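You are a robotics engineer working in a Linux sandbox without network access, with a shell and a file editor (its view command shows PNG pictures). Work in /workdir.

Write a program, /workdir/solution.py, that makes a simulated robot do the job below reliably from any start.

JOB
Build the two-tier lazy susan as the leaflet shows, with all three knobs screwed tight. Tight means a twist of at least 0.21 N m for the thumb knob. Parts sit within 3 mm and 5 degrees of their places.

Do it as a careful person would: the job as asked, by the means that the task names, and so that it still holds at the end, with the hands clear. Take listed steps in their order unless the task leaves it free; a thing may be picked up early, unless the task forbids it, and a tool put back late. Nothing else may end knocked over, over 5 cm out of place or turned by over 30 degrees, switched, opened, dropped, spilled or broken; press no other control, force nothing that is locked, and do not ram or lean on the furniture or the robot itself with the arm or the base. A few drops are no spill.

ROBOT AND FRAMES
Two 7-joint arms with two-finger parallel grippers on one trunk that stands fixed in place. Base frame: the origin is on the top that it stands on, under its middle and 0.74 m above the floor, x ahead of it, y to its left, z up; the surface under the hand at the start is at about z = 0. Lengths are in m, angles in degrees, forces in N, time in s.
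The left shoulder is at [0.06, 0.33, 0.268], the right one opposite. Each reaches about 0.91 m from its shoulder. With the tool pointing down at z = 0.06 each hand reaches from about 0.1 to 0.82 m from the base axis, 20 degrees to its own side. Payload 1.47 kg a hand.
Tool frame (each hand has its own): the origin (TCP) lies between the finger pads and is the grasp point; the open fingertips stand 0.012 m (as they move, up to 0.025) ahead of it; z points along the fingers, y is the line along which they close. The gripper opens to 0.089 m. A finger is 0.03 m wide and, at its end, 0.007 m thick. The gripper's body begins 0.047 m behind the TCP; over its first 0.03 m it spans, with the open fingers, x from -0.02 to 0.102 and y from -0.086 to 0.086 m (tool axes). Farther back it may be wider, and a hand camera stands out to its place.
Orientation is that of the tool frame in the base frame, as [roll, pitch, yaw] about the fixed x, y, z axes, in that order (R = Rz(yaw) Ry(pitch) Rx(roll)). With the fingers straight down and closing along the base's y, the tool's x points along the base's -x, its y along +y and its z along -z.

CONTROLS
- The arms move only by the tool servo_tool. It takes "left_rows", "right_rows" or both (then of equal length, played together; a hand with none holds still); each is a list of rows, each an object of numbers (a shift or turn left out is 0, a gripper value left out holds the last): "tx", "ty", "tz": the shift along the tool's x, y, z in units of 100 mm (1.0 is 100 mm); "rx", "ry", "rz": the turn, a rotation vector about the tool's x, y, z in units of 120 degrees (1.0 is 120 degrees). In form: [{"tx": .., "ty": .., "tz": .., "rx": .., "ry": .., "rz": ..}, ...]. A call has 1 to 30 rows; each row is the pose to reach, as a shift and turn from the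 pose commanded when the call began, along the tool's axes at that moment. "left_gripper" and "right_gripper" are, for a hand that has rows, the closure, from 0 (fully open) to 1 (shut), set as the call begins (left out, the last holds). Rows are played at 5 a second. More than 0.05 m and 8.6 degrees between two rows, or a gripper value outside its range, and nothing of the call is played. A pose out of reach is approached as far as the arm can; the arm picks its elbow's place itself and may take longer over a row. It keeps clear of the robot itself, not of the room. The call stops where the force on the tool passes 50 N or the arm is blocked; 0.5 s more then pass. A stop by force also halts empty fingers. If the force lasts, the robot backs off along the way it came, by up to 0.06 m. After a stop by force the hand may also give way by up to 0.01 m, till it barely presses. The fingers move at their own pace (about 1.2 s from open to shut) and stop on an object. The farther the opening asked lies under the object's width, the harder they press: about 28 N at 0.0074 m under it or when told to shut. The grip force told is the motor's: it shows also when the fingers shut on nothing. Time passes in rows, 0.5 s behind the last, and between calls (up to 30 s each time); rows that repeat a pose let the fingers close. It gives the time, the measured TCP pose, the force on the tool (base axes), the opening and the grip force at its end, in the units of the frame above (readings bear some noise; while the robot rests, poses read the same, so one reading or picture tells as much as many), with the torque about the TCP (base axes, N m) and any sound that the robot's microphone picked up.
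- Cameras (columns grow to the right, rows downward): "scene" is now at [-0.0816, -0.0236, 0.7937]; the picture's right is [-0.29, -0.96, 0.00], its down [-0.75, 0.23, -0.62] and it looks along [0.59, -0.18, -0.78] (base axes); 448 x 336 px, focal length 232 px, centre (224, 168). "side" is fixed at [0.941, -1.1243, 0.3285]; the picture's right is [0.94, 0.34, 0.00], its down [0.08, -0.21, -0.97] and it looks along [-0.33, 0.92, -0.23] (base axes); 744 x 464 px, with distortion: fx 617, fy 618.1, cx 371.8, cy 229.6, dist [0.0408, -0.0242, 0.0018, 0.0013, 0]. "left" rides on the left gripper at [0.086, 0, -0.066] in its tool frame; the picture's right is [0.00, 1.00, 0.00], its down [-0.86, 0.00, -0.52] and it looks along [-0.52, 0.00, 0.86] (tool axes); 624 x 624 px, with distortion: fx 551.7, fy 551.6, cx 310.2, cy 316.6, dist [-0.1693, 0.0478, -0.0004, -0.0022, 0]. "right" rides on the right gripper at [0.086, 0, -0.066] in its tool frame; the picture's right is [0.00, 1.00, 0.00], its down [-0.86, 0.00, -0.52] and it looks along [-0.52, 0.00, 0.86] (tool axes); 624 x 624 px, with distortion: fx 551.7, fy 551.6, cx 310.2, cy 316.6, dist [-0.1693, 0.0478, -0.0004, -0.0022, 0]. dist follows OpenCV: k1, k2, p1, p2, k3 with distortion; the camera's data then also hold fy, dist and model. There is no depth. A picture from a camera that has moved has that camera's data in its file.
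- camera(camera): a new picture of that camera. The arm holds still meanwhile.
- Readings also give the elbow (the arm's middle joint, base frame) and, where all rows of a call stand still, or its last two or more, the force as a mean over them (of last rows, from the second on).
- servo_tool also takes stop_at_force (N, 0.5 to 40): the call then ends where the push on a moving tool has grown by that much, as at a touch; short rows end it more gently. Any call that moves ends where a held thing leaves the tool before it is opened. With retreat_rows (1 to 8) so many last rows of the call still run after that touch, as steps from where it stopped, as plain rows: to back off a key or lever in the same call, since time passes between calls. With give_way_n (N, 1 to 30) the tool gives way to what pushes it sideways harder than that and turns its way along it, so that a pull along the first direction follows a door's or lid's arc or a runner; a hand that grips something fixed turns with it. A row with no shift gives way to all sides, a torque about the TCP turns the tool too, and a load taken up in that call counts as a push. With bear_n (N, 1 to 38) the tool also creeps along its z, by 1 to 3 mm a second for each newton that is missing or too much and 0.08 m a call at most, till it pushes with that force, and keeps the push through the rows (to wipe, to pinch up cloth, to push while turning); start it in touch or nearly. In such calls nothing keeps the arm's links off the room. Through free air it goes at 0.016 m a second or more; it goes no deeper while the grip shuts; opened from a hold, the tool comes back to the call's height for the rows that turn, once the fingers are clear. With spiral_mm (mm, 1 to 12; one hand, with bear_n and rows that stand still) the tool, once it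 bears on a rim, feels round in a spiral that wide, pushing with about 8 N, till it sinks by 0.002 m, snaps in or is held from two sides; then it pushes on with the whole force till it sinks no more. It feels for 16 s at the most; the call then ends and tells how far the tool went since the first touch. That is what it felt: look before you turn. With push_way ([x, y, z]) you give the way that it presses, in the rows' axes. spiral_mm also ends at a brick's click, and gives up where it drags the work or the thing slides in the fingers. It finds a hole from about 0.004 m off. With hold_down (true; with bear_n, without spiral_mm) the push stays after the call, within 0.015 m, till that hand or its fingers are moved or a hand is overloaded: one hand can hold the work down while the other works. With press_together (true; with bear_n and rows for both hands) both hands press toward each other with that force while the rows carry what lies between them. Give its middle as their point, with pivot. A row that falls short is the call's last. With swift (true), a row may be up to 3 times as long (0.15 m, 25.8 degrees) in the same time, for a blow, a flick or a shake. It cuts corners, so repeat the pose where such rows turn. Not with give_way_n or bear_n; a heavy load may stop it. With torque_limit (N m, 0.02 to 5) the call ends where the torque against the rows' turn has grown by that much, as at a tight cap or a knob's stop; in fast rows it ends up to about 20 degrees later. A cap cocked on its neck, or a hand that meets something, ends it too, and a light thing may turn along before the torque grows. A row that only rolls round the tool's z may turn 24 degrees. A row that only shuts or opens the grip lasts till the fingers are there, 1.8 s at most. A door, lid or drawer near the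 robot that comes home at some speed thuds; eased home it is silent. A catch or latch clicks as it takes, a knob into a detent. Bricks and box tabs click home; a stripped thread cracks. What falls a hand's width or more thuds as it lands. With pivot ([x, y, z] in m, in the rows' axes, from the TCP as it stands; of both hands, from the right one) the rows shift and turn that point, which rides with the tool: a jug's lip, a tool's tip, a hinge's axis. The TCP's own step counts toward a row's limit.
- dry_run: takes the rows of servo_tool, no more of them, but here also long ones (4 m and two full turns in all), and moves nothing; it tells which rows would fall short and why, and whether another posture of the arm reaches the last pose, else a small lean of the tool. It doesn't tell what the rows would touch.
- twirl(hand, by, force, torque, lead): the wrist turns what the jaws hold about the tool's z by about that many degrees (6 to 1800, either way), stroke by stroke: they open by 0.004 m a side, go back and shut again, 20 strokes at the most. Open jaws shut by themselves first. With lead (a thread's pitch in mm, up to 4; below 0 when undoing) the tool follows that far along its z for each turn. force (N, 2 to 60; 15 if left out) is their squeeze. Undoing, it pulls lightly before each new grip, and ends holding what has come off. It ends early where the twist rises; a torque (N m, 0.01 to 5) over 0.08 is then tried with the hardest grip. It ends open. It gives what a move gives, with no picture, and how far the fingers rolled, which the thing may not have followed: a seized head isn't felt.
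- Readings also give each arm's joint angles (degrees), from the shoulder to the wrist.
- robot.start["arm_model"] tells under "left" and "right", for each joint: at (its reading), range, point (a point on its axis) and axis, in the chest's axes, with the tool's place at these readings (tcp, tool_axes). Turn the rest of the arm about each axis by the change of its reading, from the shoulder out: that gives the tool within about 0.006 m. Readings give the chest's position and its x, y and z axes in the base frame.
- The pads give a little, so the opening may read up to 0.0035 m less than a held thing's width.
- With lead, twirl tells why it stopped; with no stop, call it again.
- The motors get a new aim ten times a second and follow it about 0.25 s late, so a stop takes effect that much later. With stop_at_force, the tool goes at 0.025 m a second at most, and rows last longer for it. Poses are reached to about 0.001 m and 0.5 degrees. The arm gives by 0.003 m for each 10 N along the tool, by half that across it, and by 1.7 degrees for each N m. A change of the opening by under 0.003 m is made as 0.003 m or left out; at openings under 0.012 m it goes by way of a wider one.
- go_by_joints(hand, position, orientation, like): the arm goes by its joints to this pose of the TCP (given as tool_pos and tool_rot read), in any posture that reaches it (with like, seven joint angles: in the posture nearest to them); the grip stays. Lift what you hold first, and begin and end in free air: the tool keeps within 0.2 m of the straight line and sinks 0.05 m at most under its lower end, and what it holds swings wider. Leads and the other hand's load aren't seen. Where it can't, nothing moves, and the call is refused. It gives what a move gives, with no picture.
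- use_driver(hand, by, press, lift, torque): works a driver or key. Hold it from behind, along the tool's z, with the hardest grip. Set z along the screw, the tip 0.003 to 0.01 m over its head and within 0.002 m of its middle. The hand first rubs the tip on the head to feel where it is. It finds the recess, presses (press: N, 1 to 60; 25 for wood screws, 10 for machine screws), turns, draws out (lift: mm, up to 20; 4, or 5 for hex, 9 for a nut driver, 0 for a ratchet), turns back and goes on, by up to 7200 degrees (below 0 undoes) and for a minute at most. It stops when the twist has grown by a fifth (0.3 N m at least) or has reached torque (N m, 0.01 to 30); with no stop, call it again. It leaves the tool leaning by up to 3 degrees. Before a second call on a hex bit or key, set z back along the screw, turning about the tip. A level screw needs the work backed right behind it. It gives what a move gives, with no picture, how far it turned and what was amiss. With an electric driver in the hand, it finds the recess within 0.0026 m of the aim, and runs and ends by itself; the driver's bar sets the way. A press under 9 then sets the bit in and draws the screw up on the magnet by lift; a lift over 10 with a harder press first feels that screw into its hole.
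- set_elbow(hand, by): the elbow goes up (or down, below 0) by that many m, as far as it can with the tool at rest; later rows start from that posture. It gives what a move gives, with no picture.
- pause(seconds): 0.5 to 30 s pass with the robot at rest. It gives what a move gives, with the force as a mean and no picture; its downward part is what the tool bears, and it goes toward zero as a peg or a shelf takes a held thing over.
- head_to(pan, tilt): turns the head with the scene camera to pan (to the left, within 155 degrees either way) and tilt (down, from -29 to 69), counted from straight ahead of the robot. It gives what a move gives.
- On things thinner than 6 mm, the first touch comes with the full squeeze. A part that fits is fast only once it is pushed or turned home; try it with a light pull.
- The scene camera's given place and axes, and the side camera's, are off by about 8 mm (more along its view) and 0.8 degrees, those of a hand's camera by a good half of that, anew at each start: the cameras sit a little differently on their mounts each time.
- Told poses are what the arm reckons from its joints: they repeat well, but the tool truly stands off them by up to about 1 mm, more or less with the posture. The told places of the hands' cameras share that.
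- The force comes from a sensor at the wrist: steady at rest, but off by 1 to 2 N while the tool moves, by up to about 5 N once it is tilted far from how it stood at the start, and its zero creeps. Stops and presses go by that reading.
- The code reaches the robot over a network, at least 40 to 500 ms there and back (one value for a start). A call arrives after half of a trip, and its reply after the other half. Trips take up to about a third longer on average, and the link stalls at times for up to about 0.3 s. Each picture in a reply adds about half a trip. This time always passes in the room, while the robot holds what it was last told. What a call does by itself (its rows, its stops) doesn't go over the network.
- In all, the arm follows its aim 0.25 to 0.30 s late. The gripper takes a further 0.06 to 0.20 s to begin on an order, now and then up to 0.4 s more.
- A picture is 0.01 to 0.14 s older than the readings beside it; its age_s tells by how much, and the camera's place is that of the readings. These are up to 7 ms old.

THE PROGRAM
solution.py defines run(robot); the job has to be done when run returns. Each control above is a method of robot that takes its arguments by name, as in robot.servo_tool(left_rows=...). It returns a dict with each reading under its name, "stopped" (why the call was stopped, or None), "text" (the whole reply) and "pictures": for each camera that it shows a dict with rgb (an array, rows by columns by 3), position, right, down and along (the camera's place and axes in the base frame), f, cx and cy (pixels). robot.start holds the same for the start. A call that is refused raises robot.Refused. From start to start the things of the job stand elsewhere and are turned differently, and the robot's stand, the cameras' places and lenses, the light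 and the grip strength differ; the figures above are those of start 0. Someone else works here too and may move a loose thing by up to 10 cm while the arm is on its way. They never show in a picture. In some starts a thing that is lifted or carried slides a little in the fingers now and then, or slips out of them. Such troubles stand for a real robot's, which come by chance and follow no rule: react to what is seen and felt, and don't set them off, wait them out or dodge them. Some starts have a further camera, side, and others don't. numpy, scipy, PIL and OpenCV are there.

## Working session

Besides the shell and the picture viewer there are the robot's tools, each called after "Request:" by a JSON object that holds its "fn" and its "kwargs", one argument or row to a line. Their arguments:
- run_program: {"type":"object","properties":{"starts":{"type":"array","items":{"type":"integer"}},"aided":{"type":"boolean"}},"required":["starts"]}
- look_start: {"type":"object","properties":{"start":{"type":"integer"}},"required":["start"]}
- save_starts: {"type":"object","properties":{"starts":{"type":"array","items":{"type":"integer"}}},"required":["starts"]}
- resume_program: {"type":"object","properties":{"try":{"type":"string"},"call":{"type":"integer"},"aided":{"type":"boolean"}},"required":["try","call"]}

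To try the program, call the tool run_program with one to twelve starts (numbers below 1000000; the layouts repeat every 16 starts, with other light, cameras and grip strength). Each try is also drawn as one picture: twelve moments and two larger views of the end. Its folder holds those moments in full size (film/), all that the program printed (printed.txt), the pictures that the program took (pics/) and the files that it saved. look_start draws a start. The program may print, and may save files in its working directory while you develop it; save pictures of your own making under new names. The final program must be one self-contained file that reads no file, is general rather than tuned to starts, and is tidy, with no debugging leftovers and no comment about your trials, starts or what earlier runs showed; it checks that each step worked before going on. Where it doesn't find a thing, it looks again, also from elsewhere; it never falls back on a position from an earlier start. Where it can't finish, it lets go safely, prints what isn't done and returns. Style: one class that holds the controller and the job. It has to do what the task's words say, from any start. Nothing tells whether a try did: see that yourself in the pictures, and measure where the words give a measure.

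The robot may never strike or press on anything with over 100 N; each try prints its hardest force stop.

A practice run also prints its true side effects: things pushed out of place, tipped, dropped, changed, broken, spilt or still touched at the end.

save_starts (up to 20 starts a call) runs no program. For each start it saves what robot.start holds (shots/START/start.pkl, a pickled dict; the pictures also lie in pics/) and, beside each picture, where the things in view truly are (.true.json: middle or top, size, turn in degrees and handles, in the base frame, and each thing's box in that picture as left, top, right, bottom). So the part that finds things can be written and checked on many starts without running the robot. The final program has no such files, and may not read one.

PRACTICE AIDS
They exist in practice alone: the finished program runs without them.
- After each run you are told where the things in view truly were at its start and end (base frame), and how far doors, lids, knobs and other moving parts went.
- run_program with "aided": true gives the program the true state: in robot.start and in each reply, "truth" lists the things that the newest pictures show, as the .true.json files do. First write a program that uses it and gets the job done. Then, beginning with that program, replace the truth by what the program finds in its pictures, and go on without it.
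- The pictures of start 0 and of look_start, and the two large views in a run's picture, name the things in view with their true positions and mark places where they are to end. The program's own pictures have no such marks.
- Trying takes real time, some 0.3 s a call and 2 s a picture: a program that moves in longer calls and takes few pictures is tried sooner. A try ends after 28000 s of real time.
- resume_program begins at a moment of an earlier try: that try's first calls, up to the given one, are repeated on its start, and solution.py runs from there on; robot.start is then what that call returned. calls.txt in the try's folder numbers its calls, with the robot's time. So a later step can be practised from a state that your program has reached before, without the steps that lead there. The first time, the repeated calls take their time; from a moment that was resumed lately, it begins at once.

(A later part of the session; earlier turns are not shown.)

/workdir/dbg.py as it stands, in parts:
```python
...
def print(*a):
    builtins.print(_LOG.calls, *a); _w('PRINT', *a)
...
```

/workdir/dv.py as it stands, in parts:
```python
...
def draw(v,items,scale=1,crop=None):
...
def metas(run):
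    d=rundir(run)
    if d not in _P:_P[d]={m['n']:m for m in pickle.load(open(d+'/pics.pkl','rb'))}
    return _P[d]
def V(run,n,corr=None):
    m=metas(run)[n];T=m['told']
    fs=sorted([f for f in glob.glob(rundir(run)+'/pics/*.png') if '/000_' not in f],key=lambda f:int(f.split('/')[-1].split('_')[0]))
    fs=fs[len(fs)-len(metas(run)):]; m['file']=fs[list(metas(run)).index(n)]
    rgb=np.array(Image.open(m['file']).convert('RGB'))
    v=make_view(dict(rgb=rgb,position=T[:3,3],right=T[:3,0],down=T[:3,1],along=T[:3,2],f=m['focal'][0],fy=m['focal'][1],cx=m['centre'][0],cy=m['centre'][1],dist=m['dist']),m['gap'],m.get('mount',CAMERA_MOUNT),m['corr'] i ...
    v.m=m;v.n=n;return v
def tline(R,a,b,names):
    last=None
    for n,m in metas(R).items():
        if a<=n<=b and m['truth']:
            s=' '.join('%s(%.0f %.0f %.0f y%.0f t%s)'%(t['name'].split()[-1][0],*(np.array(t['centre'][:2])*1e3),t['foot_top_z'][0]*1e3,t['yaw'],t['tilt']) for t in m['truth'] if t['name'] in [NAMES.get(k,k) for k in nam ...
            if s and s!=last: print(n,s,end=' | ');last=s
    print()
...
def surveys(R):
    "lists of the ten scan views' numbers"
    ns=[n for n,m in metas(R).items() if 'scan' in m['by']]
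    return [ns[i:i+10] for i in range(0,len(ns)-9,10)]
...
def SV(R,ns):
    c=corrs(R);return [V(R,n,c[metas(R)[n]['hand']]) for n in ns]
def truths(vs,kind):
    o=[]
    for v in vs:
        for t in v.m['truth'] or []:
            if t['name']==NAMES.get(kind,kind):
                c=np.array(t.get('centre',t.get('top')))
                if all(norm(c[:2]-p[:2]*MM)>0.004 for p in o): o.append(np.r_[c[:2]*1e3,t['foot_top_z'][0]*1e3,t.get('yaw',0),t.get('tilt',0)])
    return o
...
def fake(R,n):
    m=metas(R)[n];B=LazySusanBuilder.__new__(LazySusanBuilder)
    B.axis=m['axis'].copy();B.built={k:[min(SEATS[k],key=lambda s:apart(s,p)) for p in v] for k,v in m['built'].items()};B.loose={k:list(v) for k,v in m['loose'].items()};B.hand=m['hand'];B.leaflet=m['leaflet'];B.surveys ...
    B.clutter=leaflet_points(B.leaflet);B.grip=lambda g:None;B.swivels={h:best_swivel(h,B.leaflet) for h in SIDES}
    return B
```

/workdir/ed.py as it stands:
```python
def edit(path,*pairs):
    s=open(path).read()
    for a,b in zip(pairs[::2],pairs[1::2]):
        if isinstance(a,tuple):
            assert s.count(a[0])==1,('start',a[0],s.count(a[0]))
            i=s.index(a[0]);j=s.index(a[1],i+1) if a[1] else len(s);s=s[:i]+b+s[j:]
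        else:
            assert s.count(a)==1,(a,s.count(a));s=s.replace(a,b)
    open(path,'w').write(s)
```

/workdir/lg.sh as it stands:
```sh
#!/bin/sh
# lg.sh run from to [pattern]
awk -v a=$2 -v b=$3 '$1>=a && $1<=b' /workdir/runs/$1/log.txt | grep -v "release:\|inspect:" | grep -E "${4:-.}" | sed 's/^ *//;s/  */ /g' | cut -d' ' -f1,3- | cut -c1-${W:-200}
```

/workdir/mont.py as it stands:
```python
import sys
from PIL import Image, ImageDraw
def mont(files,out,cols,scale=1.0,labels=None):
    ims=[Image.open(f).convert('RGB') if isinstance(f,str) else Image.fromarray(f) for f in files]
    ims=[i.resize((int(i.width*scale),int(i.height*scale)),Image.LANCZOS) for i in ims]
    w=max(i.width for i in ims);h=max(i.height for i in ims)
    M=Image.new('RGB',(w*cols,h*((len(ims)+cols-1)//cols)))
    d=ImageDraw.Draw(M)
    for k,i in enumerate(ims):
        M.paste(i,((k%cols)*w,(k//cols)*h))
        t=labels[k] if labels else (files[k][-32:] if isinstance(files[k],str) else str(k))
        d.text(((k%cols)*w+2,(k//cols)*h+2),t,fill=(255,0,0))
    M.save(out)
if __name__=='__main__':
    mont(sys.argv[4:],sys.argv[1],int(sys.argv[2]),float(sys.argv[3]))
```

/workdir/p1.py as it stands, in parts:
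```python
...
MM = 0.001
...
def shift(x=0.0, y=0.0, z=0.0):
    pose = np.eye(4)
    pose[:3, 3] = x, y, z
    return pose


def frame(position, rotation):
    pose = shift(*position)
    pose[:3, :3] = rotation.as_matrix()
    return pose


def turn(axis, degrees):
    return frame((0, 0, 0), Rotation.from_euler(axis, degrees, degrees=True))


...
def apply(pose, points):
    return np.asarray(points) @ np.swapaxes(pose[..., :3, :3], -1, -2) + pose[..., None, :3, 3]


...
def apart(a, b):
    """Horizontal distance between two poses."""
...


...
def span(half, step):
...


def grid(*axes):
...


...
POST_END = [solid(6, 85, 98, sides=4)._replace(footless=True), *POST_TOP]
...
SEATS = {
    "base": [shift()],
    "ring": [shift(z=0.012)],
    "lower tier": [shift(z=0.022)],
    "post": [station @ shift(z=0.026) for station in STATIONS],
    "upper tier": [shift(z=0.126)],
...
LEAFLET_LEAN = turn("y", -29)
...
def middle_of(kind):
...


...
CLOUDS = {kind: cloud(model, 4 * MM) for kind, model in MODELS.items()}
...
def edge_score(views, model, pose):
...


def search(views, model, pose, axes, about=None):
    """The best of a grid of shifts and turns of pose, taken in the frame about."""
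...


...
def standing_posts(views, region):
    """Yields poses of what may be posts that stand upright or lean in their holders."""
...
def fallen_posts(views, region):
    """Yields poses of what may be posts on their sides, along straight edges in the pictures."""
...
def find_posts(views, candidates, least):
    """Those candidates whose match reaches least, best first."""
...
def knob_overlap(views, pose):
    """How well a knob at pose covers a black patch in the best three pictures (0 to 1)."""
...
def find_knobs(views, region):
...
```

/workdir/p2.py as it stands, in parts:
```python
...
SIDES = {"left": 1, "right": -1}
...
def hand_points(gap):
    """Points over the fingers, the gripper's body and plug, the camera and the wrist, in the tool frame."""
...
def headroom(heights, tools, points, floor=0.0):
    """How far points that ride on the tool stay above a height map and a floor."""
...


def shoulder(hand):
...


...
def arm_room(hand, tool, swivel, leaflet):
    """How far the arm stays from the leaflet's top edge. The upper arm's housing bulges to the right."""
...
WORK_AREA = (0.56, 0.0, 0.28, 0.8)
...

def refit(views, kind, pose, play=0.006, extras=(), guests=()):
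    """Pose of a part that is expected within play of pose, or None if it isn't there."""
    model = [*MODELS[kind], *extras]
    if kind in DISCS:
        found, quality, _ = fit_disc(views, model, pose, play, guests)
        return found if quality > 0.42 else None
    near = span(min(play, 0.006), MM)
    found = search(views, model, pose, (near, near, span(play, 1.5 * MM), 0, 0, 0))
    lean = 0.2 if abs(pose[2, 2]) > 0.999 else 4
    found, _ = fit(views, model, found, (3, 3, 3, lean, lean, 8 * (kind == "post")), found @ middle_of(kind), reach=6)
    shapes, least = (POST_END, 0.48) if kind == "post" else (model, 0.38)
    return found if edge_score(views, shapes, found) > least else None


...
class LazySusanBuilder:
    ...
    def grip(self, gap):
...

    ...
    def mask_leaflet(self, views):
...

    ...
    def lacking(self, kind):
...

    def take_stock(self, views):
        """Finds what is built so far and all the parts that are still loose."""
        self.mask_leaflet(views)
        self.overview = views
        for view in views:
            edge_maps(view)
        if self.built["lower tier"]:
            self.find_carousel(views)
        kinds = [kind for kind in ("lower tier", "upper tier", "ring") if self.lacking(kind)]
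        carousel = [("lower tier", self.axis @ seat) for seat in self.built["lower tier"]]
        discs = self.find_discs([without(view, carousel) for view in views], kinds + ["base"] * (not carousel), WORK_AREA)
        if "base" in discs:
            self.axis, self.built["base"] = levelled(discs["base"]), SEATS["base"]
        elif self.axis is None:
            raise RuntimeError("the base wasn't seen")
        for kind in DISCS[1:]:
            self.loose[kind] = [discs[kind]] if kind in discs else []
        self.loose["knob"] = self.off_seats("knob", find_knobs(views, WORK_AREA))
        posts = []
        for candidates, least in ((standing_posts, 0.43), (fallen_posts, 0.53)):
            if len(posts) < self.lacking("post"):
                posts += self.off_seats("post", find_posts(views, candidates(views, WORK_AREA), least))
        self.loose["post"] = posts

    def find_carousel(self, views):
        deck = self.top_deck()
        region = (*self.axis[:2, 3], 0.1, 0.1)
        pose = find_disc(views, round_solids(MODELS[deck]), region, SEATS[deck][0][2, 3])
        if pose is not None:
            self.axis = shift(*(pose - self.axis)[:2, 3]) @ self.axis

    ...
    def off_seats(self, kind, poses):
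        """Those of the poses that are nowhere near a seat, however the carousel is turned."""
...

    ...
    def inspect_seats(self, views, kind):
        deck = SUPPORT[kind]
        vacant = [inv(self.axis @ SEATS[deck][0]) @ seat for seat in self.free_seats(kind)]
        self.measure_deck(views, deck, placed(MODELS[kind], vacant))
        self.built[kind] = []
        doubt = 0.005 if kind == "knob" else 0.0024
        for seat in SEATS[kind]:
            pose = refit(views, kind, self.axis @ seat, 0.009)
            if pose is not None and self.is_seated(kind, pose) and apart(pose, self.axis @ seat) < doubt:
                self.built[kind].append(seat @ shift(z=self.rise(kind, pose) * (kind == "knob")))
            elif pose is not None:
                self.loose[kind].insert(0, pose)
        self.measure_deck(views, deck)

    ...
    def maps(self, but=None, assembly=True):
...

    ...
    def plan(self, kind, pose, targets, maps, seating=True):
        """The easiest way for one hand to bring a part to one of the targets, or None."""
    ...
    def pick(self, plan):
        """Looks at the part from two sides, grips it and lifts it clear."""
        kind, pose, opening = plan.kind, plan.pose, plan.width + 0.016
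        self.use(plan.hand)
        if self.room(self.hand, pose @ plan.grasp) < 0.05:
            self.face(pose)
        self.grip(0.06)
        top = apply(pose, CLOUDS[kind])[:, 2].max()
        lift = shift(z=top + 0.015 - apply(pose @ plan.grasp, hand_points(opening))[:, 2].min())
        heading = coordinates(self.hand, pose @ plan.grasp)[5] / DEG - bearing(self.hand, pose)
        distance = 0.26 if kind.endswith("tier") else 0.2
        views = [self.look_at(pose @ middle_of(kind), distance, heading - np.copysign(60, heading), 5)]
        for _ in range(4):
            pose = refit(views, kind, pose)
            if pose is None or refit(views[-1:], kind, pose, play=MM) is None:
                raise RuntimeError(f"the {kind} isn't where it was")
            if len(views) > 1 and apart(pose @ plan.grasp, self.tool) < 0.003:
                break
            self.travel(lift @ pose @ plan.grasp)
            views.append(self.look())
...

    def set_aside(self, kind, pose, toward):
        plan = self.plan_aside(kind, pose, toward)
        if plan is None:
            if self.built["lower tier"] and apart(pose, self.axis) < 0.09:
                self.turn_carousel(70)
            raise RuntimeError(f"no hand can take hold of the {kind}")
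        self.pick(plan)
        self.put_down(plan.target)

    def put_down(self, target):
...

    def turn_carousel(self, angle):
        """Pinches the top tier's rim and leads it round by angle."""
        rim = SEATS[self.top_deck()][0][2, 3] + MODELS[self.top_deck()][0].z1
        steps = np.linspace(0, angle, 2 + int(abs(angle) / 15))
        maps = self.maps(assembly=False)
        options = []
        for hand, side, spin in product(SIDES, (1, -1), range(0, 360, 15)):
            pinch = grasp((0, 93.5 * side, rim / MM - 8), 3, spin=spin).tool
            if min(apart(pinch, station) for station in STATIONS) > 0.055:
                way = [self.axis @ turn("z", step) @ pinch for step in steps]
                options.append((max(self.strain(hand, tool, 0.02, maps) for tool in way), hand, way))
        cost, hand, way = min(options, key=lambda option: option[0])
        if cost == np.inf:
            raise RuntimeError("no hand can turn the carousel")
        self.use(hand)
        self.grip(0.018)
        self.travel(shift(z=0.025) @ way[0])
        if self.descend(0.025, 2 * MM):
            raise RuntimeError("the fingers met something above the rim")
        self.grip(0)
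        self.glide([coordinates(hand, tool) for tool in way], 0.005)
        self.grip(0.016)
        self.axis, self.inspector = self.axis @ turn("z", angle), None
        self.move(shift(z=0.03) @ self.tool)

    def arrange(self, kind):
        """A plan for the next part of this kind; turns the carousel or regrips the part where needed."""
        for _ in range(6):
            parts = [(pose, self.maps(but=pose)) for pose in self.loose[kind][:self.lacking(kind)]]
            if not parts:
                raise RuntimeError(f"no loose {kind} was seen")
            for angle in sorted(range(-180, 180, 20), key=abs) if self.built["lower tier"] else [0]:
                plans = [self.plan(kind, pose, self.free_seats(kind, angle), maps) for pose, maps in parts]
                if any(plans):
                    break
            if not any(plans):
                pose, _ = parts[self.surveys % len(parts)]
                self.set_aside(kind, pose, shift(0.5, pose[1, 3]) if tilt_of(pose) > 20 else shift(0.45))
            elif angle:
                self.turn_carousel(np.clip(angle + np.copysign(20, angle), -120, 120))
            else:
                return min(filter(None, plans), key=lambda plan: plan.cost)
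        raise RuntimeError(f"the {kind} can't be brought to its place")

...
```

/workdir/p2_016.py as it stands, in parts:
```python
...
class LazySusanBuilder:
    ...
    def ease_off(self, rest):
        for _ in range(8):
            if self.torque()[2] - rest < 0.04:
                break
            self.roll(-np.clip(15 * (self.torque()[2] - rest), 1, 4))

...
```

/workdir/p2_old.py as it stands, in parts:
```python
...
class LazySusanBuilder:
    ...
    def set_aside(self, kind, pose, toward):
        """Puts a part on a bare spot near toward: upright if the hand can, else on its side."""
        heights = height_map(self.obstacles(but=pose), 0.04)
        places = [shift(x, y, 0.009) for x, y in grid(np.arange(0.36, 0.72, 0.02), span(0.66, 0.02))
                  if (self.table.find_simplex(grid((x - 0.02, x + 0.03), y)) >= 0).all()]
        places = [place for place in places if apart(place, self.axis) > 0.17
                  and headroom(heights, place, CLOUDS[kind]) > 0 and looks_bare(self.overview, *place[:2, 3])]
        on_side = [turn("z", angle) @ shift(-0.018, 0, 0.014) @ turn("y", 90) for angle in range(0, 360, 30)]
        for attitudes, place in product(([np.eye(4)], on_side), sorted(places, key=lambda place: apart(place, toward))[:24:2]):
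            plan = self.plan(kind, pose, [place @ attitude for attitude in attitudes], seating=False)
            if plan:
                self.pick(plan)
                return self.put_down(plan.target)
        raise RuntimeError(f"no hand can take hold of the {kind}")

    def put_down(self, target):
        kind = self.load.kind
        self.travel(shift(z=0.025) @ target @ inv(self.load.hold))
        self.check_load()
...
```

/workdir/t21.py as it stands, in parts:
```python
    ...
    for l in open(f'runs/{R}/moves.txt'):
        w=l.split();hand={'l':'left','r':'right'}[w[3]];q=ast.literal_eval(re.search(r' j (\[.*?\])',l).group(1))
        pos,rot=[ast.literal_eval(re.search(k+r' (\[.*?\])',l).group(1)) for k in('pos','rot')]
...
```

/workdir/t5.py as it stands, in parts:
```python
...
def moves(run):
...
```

```bash
cd /workdir && python3 - <<'E'
from ed import edit
edit('p2.py','''def refit(views, kind, pose, play=0.006, extras=(), guests=()):''','''def refit(views, kind, pose, play=0.006, extras=(), guests=(), least=0.37):''',
'''    shapes, least = (POST_END, 0.48) if kind == "post" else (model, 0.38)
    return found if edge_score(views, shapes, found) > least else None
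''','''    return found if edge_score(views, POST_END if kind == "post" else model, found) > least else None
''','''        doubt = 0.005 if kind == "knob" else 0.0024
        for seat in SEATS[kind]:
            pose = refit(views, kind, self.axis @ seat, 0.009)
''','''        least, doubt = (0.38, 0.005) if kind == "knob" else (0.48, 0.0024)
        for seat in SEATS[kind]:
            pose = refit(views, kind, self.axis @ seat, 0.009, least=least)
''')
E
cat > t40.py <<'E'
# first-survey ratings of posts and knobs
from dv import *
import sys,dv,p1
rec=[]
_d=p1.distinct
def d2(r):
    o=_d(r);rec.append([(max(x[0] for x in r if x[1] is p),p) for p in o]);return o
p1.distinct=d2
_fk=p1.fit_knob;K=[]
def fk(v,s): o=_fk(v,s);K.append(o);return o
p1.fit_knob=fk
for d in sorted(glob.glob('runs/'+sys.argv[1])):
    R=d[5:];ss=surveys(R)
    ok=[n for n,m in metas(R).items() if m['axis'] is not None]
    if not ss or not ok: continue
    B=fake(R,min(ok));vs=SV(R,[s for s in ss if s[-1]<min(ok)][-1]);B.mask_leaflet(vs)
    find_posts(vs,standing_posts(vs,WORK_AREA),0.2);T=truths(vs,'post')
    P=['%.0f%s'%(r*100,'' if any(norm(t[:2]-p[:2,3]*1e3)<6 for t in T) else 'F') for r,p in rec[-1][:5]]
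    K.clear();find_knobs(vs,WORK_AREA);T=truths(vs,'knob')
    print(R[9:],*P,'|',*['%.0f%s'%(r*100,'' if any(norm(t[:2]-p[:2,3]*1e3)<6 for t in T) else 'F') for r,p in sorted(K,key=lambda k:-k[0])],'|',*['%.0f'%(100*knob_overlap(vs,shift(*t[:3]*MM))) for t in T],flush=True)
E
(python3 t40.py '018*' > o1.txt 2>&1 &) ; python3 t40.py '017*'; sleep 25; cat o1.txt
```

```text
16 58 56 52 38F 37F | 148 148 141 83F 82F 76F 65F 57F 34F | 85 85 84
17 63 56 53 | 170 168 166 95F 87F | 82 84 89
18 62 61 51 45F 39F | 179 179 171 79F 77F | 86 86 81
20 68 63 61 34F 31F | 174 173 148 85F 77F | 91 90 91
23 60 58 56 31F | 171 159 153 78F 75F | 95 74 88
24 69 65 65 29F | 179 176 167 | 89 90 91
26 68 67 61 33F 32F | 171 167 161 86F 84F 78F | 90 91 87
27 66 61 58 37F 32F | 172 164 159 94F 92F 82F | 88 88 83
28 49 47 45 29F | 156 155 149 75F | 90 88 78
29 53 52 52 42F 39F | 165 160 150 90F 84F 78F 74F | 93 68 89
8 57 48 48 35F 32F | 178 177 163 86F | 91 91 89
17 70 63 61 | 146 146 136 90F 84F | 86 84 86
18 61 56 49 35F 34F | 169 166 165 80F 79F | 89 85 82
19 58 56 48 39F 39F | 175 174 160 82F 82F 82F 77F 75F | 95 94 87
26 70 68 63 37F 36F | 170 164 161 85F 82F 80F | 90 90 86
29 62 61 58 44F 39F | 161 160 153 76F | 92 73 89
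32 65 64 60 35F 31F | 150 149 145 83F 82F 79F | 88 84 86
35 48 47 45 37F 36F | 178 176 142 85F 79F | 95 94 86
36 65 63 60 35F 33F | 178 176 167 81F | 84 88 88
37 64 60 57 39F 28F | 176 173 163 75F | 90 92 90
38 69 65 63 28F 27F | 175 175 157 86F 80F 77F 75F | 93 92 86
39 53 50 48 28F 23F | 152 152 137 97F 94F 93F 90F 87F 78F | 91 71 82
42 66 65 54 42F 40F | 170 166 163 | 91 93 84
```

```bash
cd /workdir && python3 - <<'E'
from ed import edit
edit('p2.py',('''        posts = []
        for candidates, least in ((standing_posts''','''    def find_carousel'''),'''        self.loose["post"] = self.find_loose_posts(views) if self.lacking("post") else []

    def find_loose_posts(self, views):
        """As many posts as are lacking: clear standing ones, then fallen ones, then faint standing ones."""
        standing, posts = list(standing_posts(views, WORK_AREA)), []
        for candidates, least in ((standing, 0.44), (fallen_posts(views, WORK_AREA), 0.53), (standing, 0.36)):
            if len(posts) < self.lacking("post"):
                found = self.off_seats("post", find_posts(views, candidates, least))
                posts += [pose for pose in found if all(apart(pose, other) > 0.01 for other in posts)]
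        return posts[:self.lacking("post")]

''')
E
W=260 ./lg.sh 018_start38 150 292 'pick|PRINT|put_down|take_stock|seat_load|refit \[v2[12]. v22.\] post' | head -24; awk '$1>=224 && $1<=229' runs/018_start38/moves.txt | cut -c1-170; python3 - <<'E'
from dv import *
R='018_start38'
ns=[n for n in metas(R) if 215<n<226];print(ns)
tline(R,150,300,['post']) if 0 else 0
print(truths([V(R,ns[-1])],'post'),truths(SV(R,surveys(R)[2]),'post'))
ims=[draw(V(R,n),[('post',p) for p in V(R,n).m['loose']['post']]) for n in ns[-2:]]
cv2.imwrite('o.png',np.hstack(ims)[...,::-1])
E
```

```text
155 seat_load: (502.9 65.5 28.0 y14.8 t0.0)
156 PRINT Setback: a move was cut short: stopped in row 13 (right hand): the held thing left the tool; the commanded pose is now the measured one
182 take_stock [v161 v163 v165 v167 v169 v174 v176 v178 v180 v182] => None axis (567.3 81.0 2.0 y-45.2 t0.0) {ring:[] lower tier:[] post:[(666.5 -106.8 10.0 y-1.0 t0.0) (576.6 -55.0 8.7 y15.8 t90.2)] upper tier:[(496.1 411.7 10.8 y25.2 t0.5)] knob:[(653.9 404.
194 pick: Plan[0.1 right post at (666.5 -106.8 10.0 y-1.0 t0.0) tool (666.5 -106.8 105.9 y-1.0 t180.0) -> (502.8 64.7 28.0 y15.3 t0.0) tool (502.8 64.7 123.9 y15.3 t180.0)]
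205 seat_load: (502.8 64.7 28.0 y15.3 t0.0)
218 pick: Plan[2.7 right post at (576.6 -55.0 8.7 y15.8 t90.2) tool (552.9 -46.7 30.5 y-19.4 t179.8) -> (540.0 -93.3 15.0 y-90.1 t90.0) tool (540.0 -118.3 36.9 y90.0 t180.0)]
223 refit [v221 v223] post (574.7 -53.3 8.2 y-38.0 t91.6) => (575.7 -53.2 9.6 y-57.4 t90.8) T<522.0 -36.0 0.0 y71.0 t90> 
226 PRINT Setback: the fingers met something above the post
252 take_stock [v231 v233 v235 v237 v239 v244 v246 v248 v250 v252] => None axis (567.1 80.5 2.0 y-45.0 t0.0) {ring:[] lower tier:[] post:[(576.4 -54.5 9.9 y55.2 t90.5)] upper tier:[(495.8 411.5 10.7 y25.3 t0.4)] knob:[(679.3 469.5 10.9 y0.0 t0.0) (653.9 404.3 
259 PRINT Setback: no hand can take hold of the post
287 take_stock [v266 v268 v270 v272 v274 v279 v281 v283 v285 v287] => None axis (567.2 80.4 1.7 y-44.6 t0.0) {ring:[] lower tier:[] post:[(576.4 -54.7 9.5 y57.3 t90.3)] upper tier:[(495.7 411.4 10.6 y25.3 t0.3)] knob:[(679.4 469.6 9.8 y0.0 t0.0) (653.8 404.4 1
292 PRINT Setback: no hand can take hold of the post
 224  508.1 servo r n4 {'at_force': 12} pos [0.5523, -0.0459, 0.0547] rot [179.3, -0.9, -19.0] F [-0.5, -0.6, 1.8] M [0.02, 0.03, 0.03] gap 0.0595 gf 0.1 j [29, 31, 1, 10
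 225  509.5 servo r n1 {'_gripper': 0.68} pos [0.5522, -0.045, 0.0533] rot [179.3, -0.9, -19.0] F [-0.1, 0.6, 0.5] M [-0.1, -0.01, 0.0] gap 0.0275 gf 0.1 j [30, 31, 1, 10
 226  511.4 servo r n9 {'at_force': 5} pos [0.5525, -0.0461, 0.0426] rot [179.6, -1.1, -19.1] F [-0.5, -1.0, 0.1] M [-0.04, -0.05, 0.02] gap 0.0275 gf 0.0 j [30, 32, 1, 1
 227  512.4 servo r n1 {'_gripper': 0.53} pos [0.5524, -0.0451, 0.0443] rot [179.6, -1.1, -19.0] F [0.0, -2.1, 1.4] M [0.02, -0.01, 0.01] gap 0.0411 gf 0.0 j [30, 32, 1, 
 228  517.8 servo r n24 {'at_force': 12} pos [0.5526, -0.0451, 0.1434] rot [179.6, -1.1, -19.0] F [0.1, 0.4, -0.2] M [-0.06, 0.02, 0.0] gap 0.0415 gf 0.1 j [29, 23, 1, 10
 229  519.2 servo r n1 {'_gripper': 0.0} pos [0.5526, -0.0451, 0.1432] rot [179.6, -1.1, -19.0] F [0.3, 0.1, 0.1] M [-0.01, 0.04, 0.0] gap 0.0887 gf 0.1 j [29, 23, 1, 101
[216, 218, 221, 223]
[array([503.,  48.,  32., 104.,  18.]), array([522., -36.,   0.,  71.,  90.]), array([612.,  16.,  24., 135.,  19.])] [array([503.,  64.,  26., 105.,   0.]), array([522., -36.,   0.,  71.,  90.]), array([614.,  35.,  26., 135.,   0.])]
```

View /workdir/o.png

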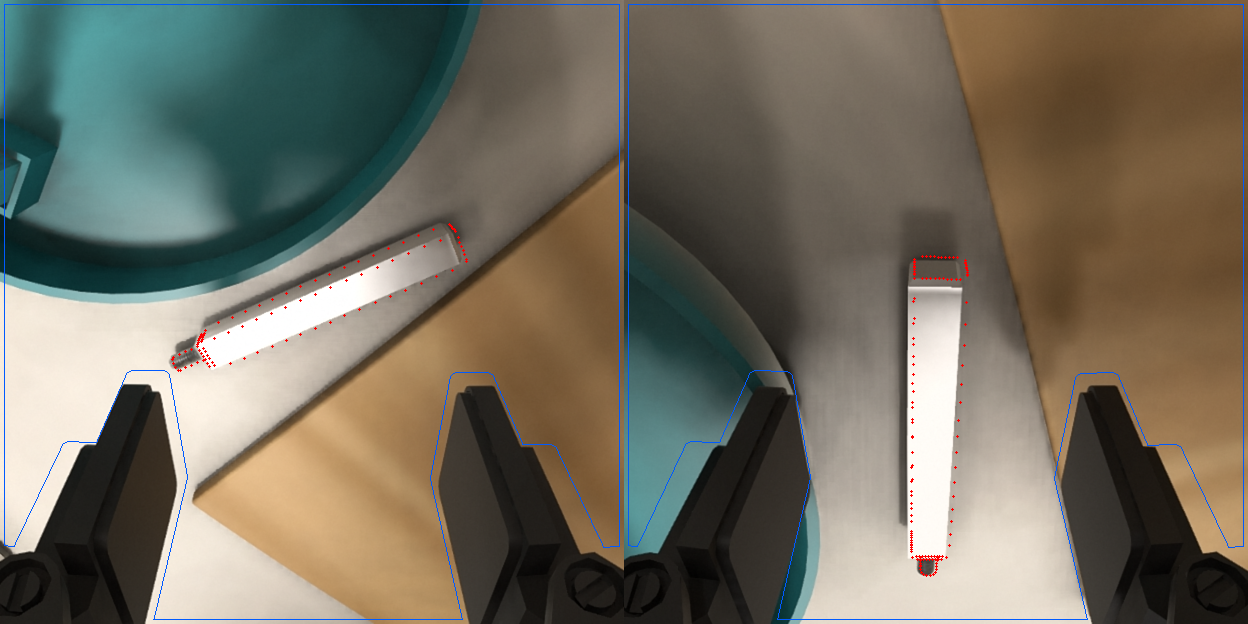

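```bash
cd /workdir && python3 - <<'E'
from ed import edit
edit('p2.py','''        if plan is None:
            if self.built["lower tier"] and apart(pose, self.axis) < 0.09:
                self.turn_carousel(70)
            raise RuntimeError(f"no hand can take hold of the {kind}")
        self.pick(plan)
        self.put_down(plan.target)
''','''        if plan:
            self.pick(plan)
            self.put_down(plan.target)
        elif self.built["lower tier"] and apart(pose @ middle_of(kind), self.axis) < 0.19:
            self.turn_carousel(70)
        else:
            raise RuntimeError(f"no hand can take hold of the {kind}")
''','''    def set_aside(self, kind, pose, toward):
''','''    def set_aside(self, kind, pose, toward):
        """Moves a part to a bare spot, or turns the carousel if that keeps the hands from the part."""
''','''        self.axis, self.inspector = self.axis @ turn("z", angle), None
''','''        moved = self.axis @ turn("z", angle) @ inv(self.axis)
        for kind, poses in self.loose.items():
            poses[:] = [moved @ pose if apart(pose @ middle_of(kind), self.axis) < 0.085 else pose for pose in poses]
        self.axis, self.inspector = moved @ self.axis, None
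''','''        for _ in range(6):
            parts = [''','''        for _ in range(8):
            parts = [''',
'''        self.grip(0.06)
        top = apply(pose, CLOUDS[kind])[:, 2].max()
        lift = shift(z=top + 0.015 - apply(pose @ plan.grasp, hand_points(opening))[:, 2].min())
''','''        top = apply(pose, CLOUDS[kind])[:, 2].max()
        lift = shift(z=top + 0.015 - apply(pose @ plan.grasp, hand_points(opening))[:, 2].min())
        roomy = headroom(self.maps()[1], lift @ pose @ plan.grasp, hand_points(0.06)) > 0.005
        self.grip(0.06 if roomy else opening)
''')
E
W=230 ./lg.sh 018_start39 425 456 'pick|PRINT|put_down|seat_load|set_aside|turn_car'; awk '$1>=444 && $1<=453' runs/018_start39/moves.txt | cut -c1-215; grep find_surr runs/018_start39/log.txt; python3 - <<'E'
from t22 import *
R='018_start39';L=metas(R)[449]['leaflet'] if 449 in metas(R) else list(metas(R).values())[-1]['leaflet']
print(S(L),S(TL(7)@shift(.0965)))
import re,ast
for l in open('runs/'+R+'/moves.txt'):
    if 444<=int(l.split()[0])<=451:
        pos,rot=[ast.literal_eval(re.search(w+r' (\[.*?\])',l).group(1)) for w in('pos','rot')];T=frame(pos,Rotation.from_euler('xyz',rot,degrees=True))
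        print(l.split()[0],*['%.0f'%(arm_room('right',T,0,x)*1e3) for x in (L,TL(7)@shift(.0965))],end='; ')
E
```

```text
431 put_down: (532.7 162.7 22.1 y-150.0 t90.0)
435 set_aside: knob (533.0 162.3 24.2 y-149.9 t90.3) (500.0 162.3 0.0 y0.0 t0.0)
435 pick: Plan[8.3 right knob at (533.0 162.3 24.2 y-149.9 t90.3) tool (549.6 133.6 42.3 y119.6 t127.7) -> (510.0 150.0 9.0 y15.0 t0.0) tool (522.9 137.1 42.0 y-45.0 t142.0)]
447 PRINT EXTRA {'the right upper arm leant on something, up to 9 N': ''}
448 PRINT EXTRA {'the right upper arm leant on something, up to 7 N': ''}
450 PRINT EXTRA {'the right upper arm leant on something, up to 9 N': ''}
450 put_down: (510.0 150.0 9.0 y15.0 t0.0)
 445 1083.8 servo r n4 {'at_force': 12} pos [0.5503, 0.1298, 0.0776] rot [-179.9, -55.1, 119.1] F [-0.2, 0.1, 0.2] M [-0.02, -0.03, 0.0] gap 0.0604 gf 0.2 j [2, 62, 41, 76, 24, 56, -108]  
 446 1085.2 servo r n1 {'_gripper': 0.5} pos [0.5503, 0.1297, 0.0775] rot [-179.9, -55.1, 119.1] F [-0.4, 0.0, -0.2] M [0.02, -0.02, -0.03] gap 0.0437 gf 0.1 j [2, 62, 41, 76, 24, 56, -108]  
 447 1088.6 servo r n13 {'at_force': 5} pos [0.5508, 0.1298, 0.0413] rot [-179.9, -55.1, 119.2] F [-0.2, -0.2, 0.6] M [-0.03, -0.05, -0.01] gap 0.0437 gf 0.0 j [3, 66, 40, 74, 24, 55, -110]  {'the right upper arm le
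 448 1090.2 servo r n1 {'_gripper': 1.0} pos [0.5509, 0.1297, 0.0413] rot [179.9, -55.1, 119.4] F [-0.4, -0.1, 0.6] M [-0.03, -0.05, -0.03] gap 0.0271 gf 28.1 j [3, 66, 40, 74, 24, 55, -110]  {'the right upper arm l
 450 1093.3 servo r n9 {'at_force': 12} pos [0.5504, 0.1299, 0.069] rot [-180.0, -55.1, 119.3] F [-0.2, -0.3, 0.0] M [0.03, -0.03, -0.03] gap 0.0271 gf 27.6 j [3, 63, 41, 75, 24, 56, -109]  {'the right upper arm lea
 451 1100.1 servo r n30  pos [0.5228, 0.137, 0.0777] rot [-179.8, 38.0, -44.6] F [-0.2, -0.2, 0.2] M [0.01, -0.05, -0.01] gap 0.0271 gf 28.1 j [30, 54, 6, 67, 34, 72, 64]  
 452 1101.3 servo r n2  pos [0.5232, 0.1369, 0.0696] rot [-179.7, 38.1, -44.5] F [-0.1, 0.0, 0.3] M [-0.02, -0.04, 0.01] gap 0.0271 gf 28.1 j [30, 55, 6, 67, 34, 71, 63]  
 453 1106.3 servo r n29 {'at_force': 3.5} pos [0.5228, 0.1374, 0.0433] rot [-179.7, 38.1, -44.5] F [-0.5, -0.2, 0.9] M [0.03, -0.07, -0.04] gap 0.0271 gf 27.8 j [30, 57, 6, 66, 35, 69, 62] stopped in row 21 (right h
  16   39.2 find_surroundings => None (283.6 9.3 0.0 y3.6 t0.0){left:0 right:0} 
(283.6 9.3 0.0 y3.6 t0.0) (278.0 7.1 0.0 y6.0 t0.0)
445 44 38; 446 44 38; 447 38 32; 448 38 32; 450 42 37; 451 40 35; 
```

```bash
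cd /workdir && cat > t41.py <<'E'
from t22 import *
import re,ast
rows=[]
for f in sorted(glob.glob('runs/01[1-9]*/moves.txt')+glob.glob('runs/02*/moves.txt')):
    R=f.split('/')[1]
    try: s=int(R.split('start')[1])%16;L=TL(s)@shift(.0965)
    except Exception: continue
    edge=apply(L@LEAFLET_LEAN,grid(0,span(.21,.005),.303))
    best={}
    for l in open(f):
        w=l.split();hand={'l':'left','r':'right'}[w[3]];j=ast.literal_eval(re.search(r' j (\[.*?\])',l).group(1))
        F=shift(*shoulder(hand))@turn('z',-SIDES[hand]*j[0])@turn('y',j[1]-90)
        q=apply(inv(F),edge)*(1,-SIDES[hand],1)
        h=np.c_[np.arange(7)*.025,[0.075]*5+[0.06,0.04],np.zeros(7)]
        d=norm(q[:,None]-h,axis=2);i=d.min(1).argmin();k=(hand,'leant' in l)
        if k not in best or d.min()<best[k][0]: best[k]=(d.min(),R,w[0],hand,j[:3],q[i]*1e3,'leant' in l)
    rows+=best.values()
for hand in SIDES:
    for r in sorted([r for r in rows if r[3]==hand],key=lambda r:r[0])[:12]: print('%.0f'%(r[0]*1e3),*r[1:])
E
python3 t41.py
```

```text
50 013_start13 331 left [23, 75, -6] [154.34  61.82 -44.45] False
53 013_start7 330 left [29, 63, -16] [ 93.46  88.99 -50.97] True
59 016_start12 53 left [5, -18, -18] [-21.17  76.83 -55.48] False
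60 013_start7 333 left [30, 59, -16] [ 90.99  87.12 -58.16] False
63 018_start17 291 left [-33, 45, 4] [ 56.21  92.66 -60.44] False
64 017_start24 55 left [-37, -20, 29] [ -8.07 136.8  -13.42] False
64 018_start39 274 left [-21, 6, 2] [ -2.95 138.71  -0.54] False
64 012_start7 731 left [-22, 2, 73] [ -3.06 138.7    2.08] False
64 016_start7 39 left [-22, 6, 2] [ -3.2  138.7    1.86] False
64 017_start23 39 left [-20, 6, 1] [ -2.7  138.69  -2.95] False
64 012_start1 473 left [10, 64, -49] [122.    49.1  -62.83] True
64 013_start1 315 left [-20, 52, 4] [ 76.54  81.58 -63.6 ] True
55 018_start39 447 right [3, 66, 40] [ 89.78 107.82 -43.25] True
60 018_start39 445 right [2, 62, 41] [ 84.87 109.54 -48.51] False
62 013_start0 299 right [-61, 15, 73] [  6.2  125.84 -34.69] False
68 018_start35 3 right [-44, -9, 40] [-10.07 125.45 -44.48] False
69 016_start15 6 right [-18, 6, -2] [  3.48 106.29 -61.75] False
71 013_start7 200 right [34, 62, 35] [123.01  41.11 -68.79] False
72 012_start7 407 right [-38, -2, 16] [ -3.14 146.72  -4.33] False
72 013_start10 219 right [-88, 33, 91] [ -0.88 147.    -4.13] False
77 016_start7 336 right [27, 57, 17] [111.47  57.98 -75.95] False
78 017_start19 82 right [-34, 6, 0] [  3.36 123.63 -60.56] False
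78 018_start32 3 right [-43, -9, 39] [-12.88 120.97 -62.22] False
79 017_start20 3 right [-43, -9, 39] [-11.03 134.31 -50.55] False
```

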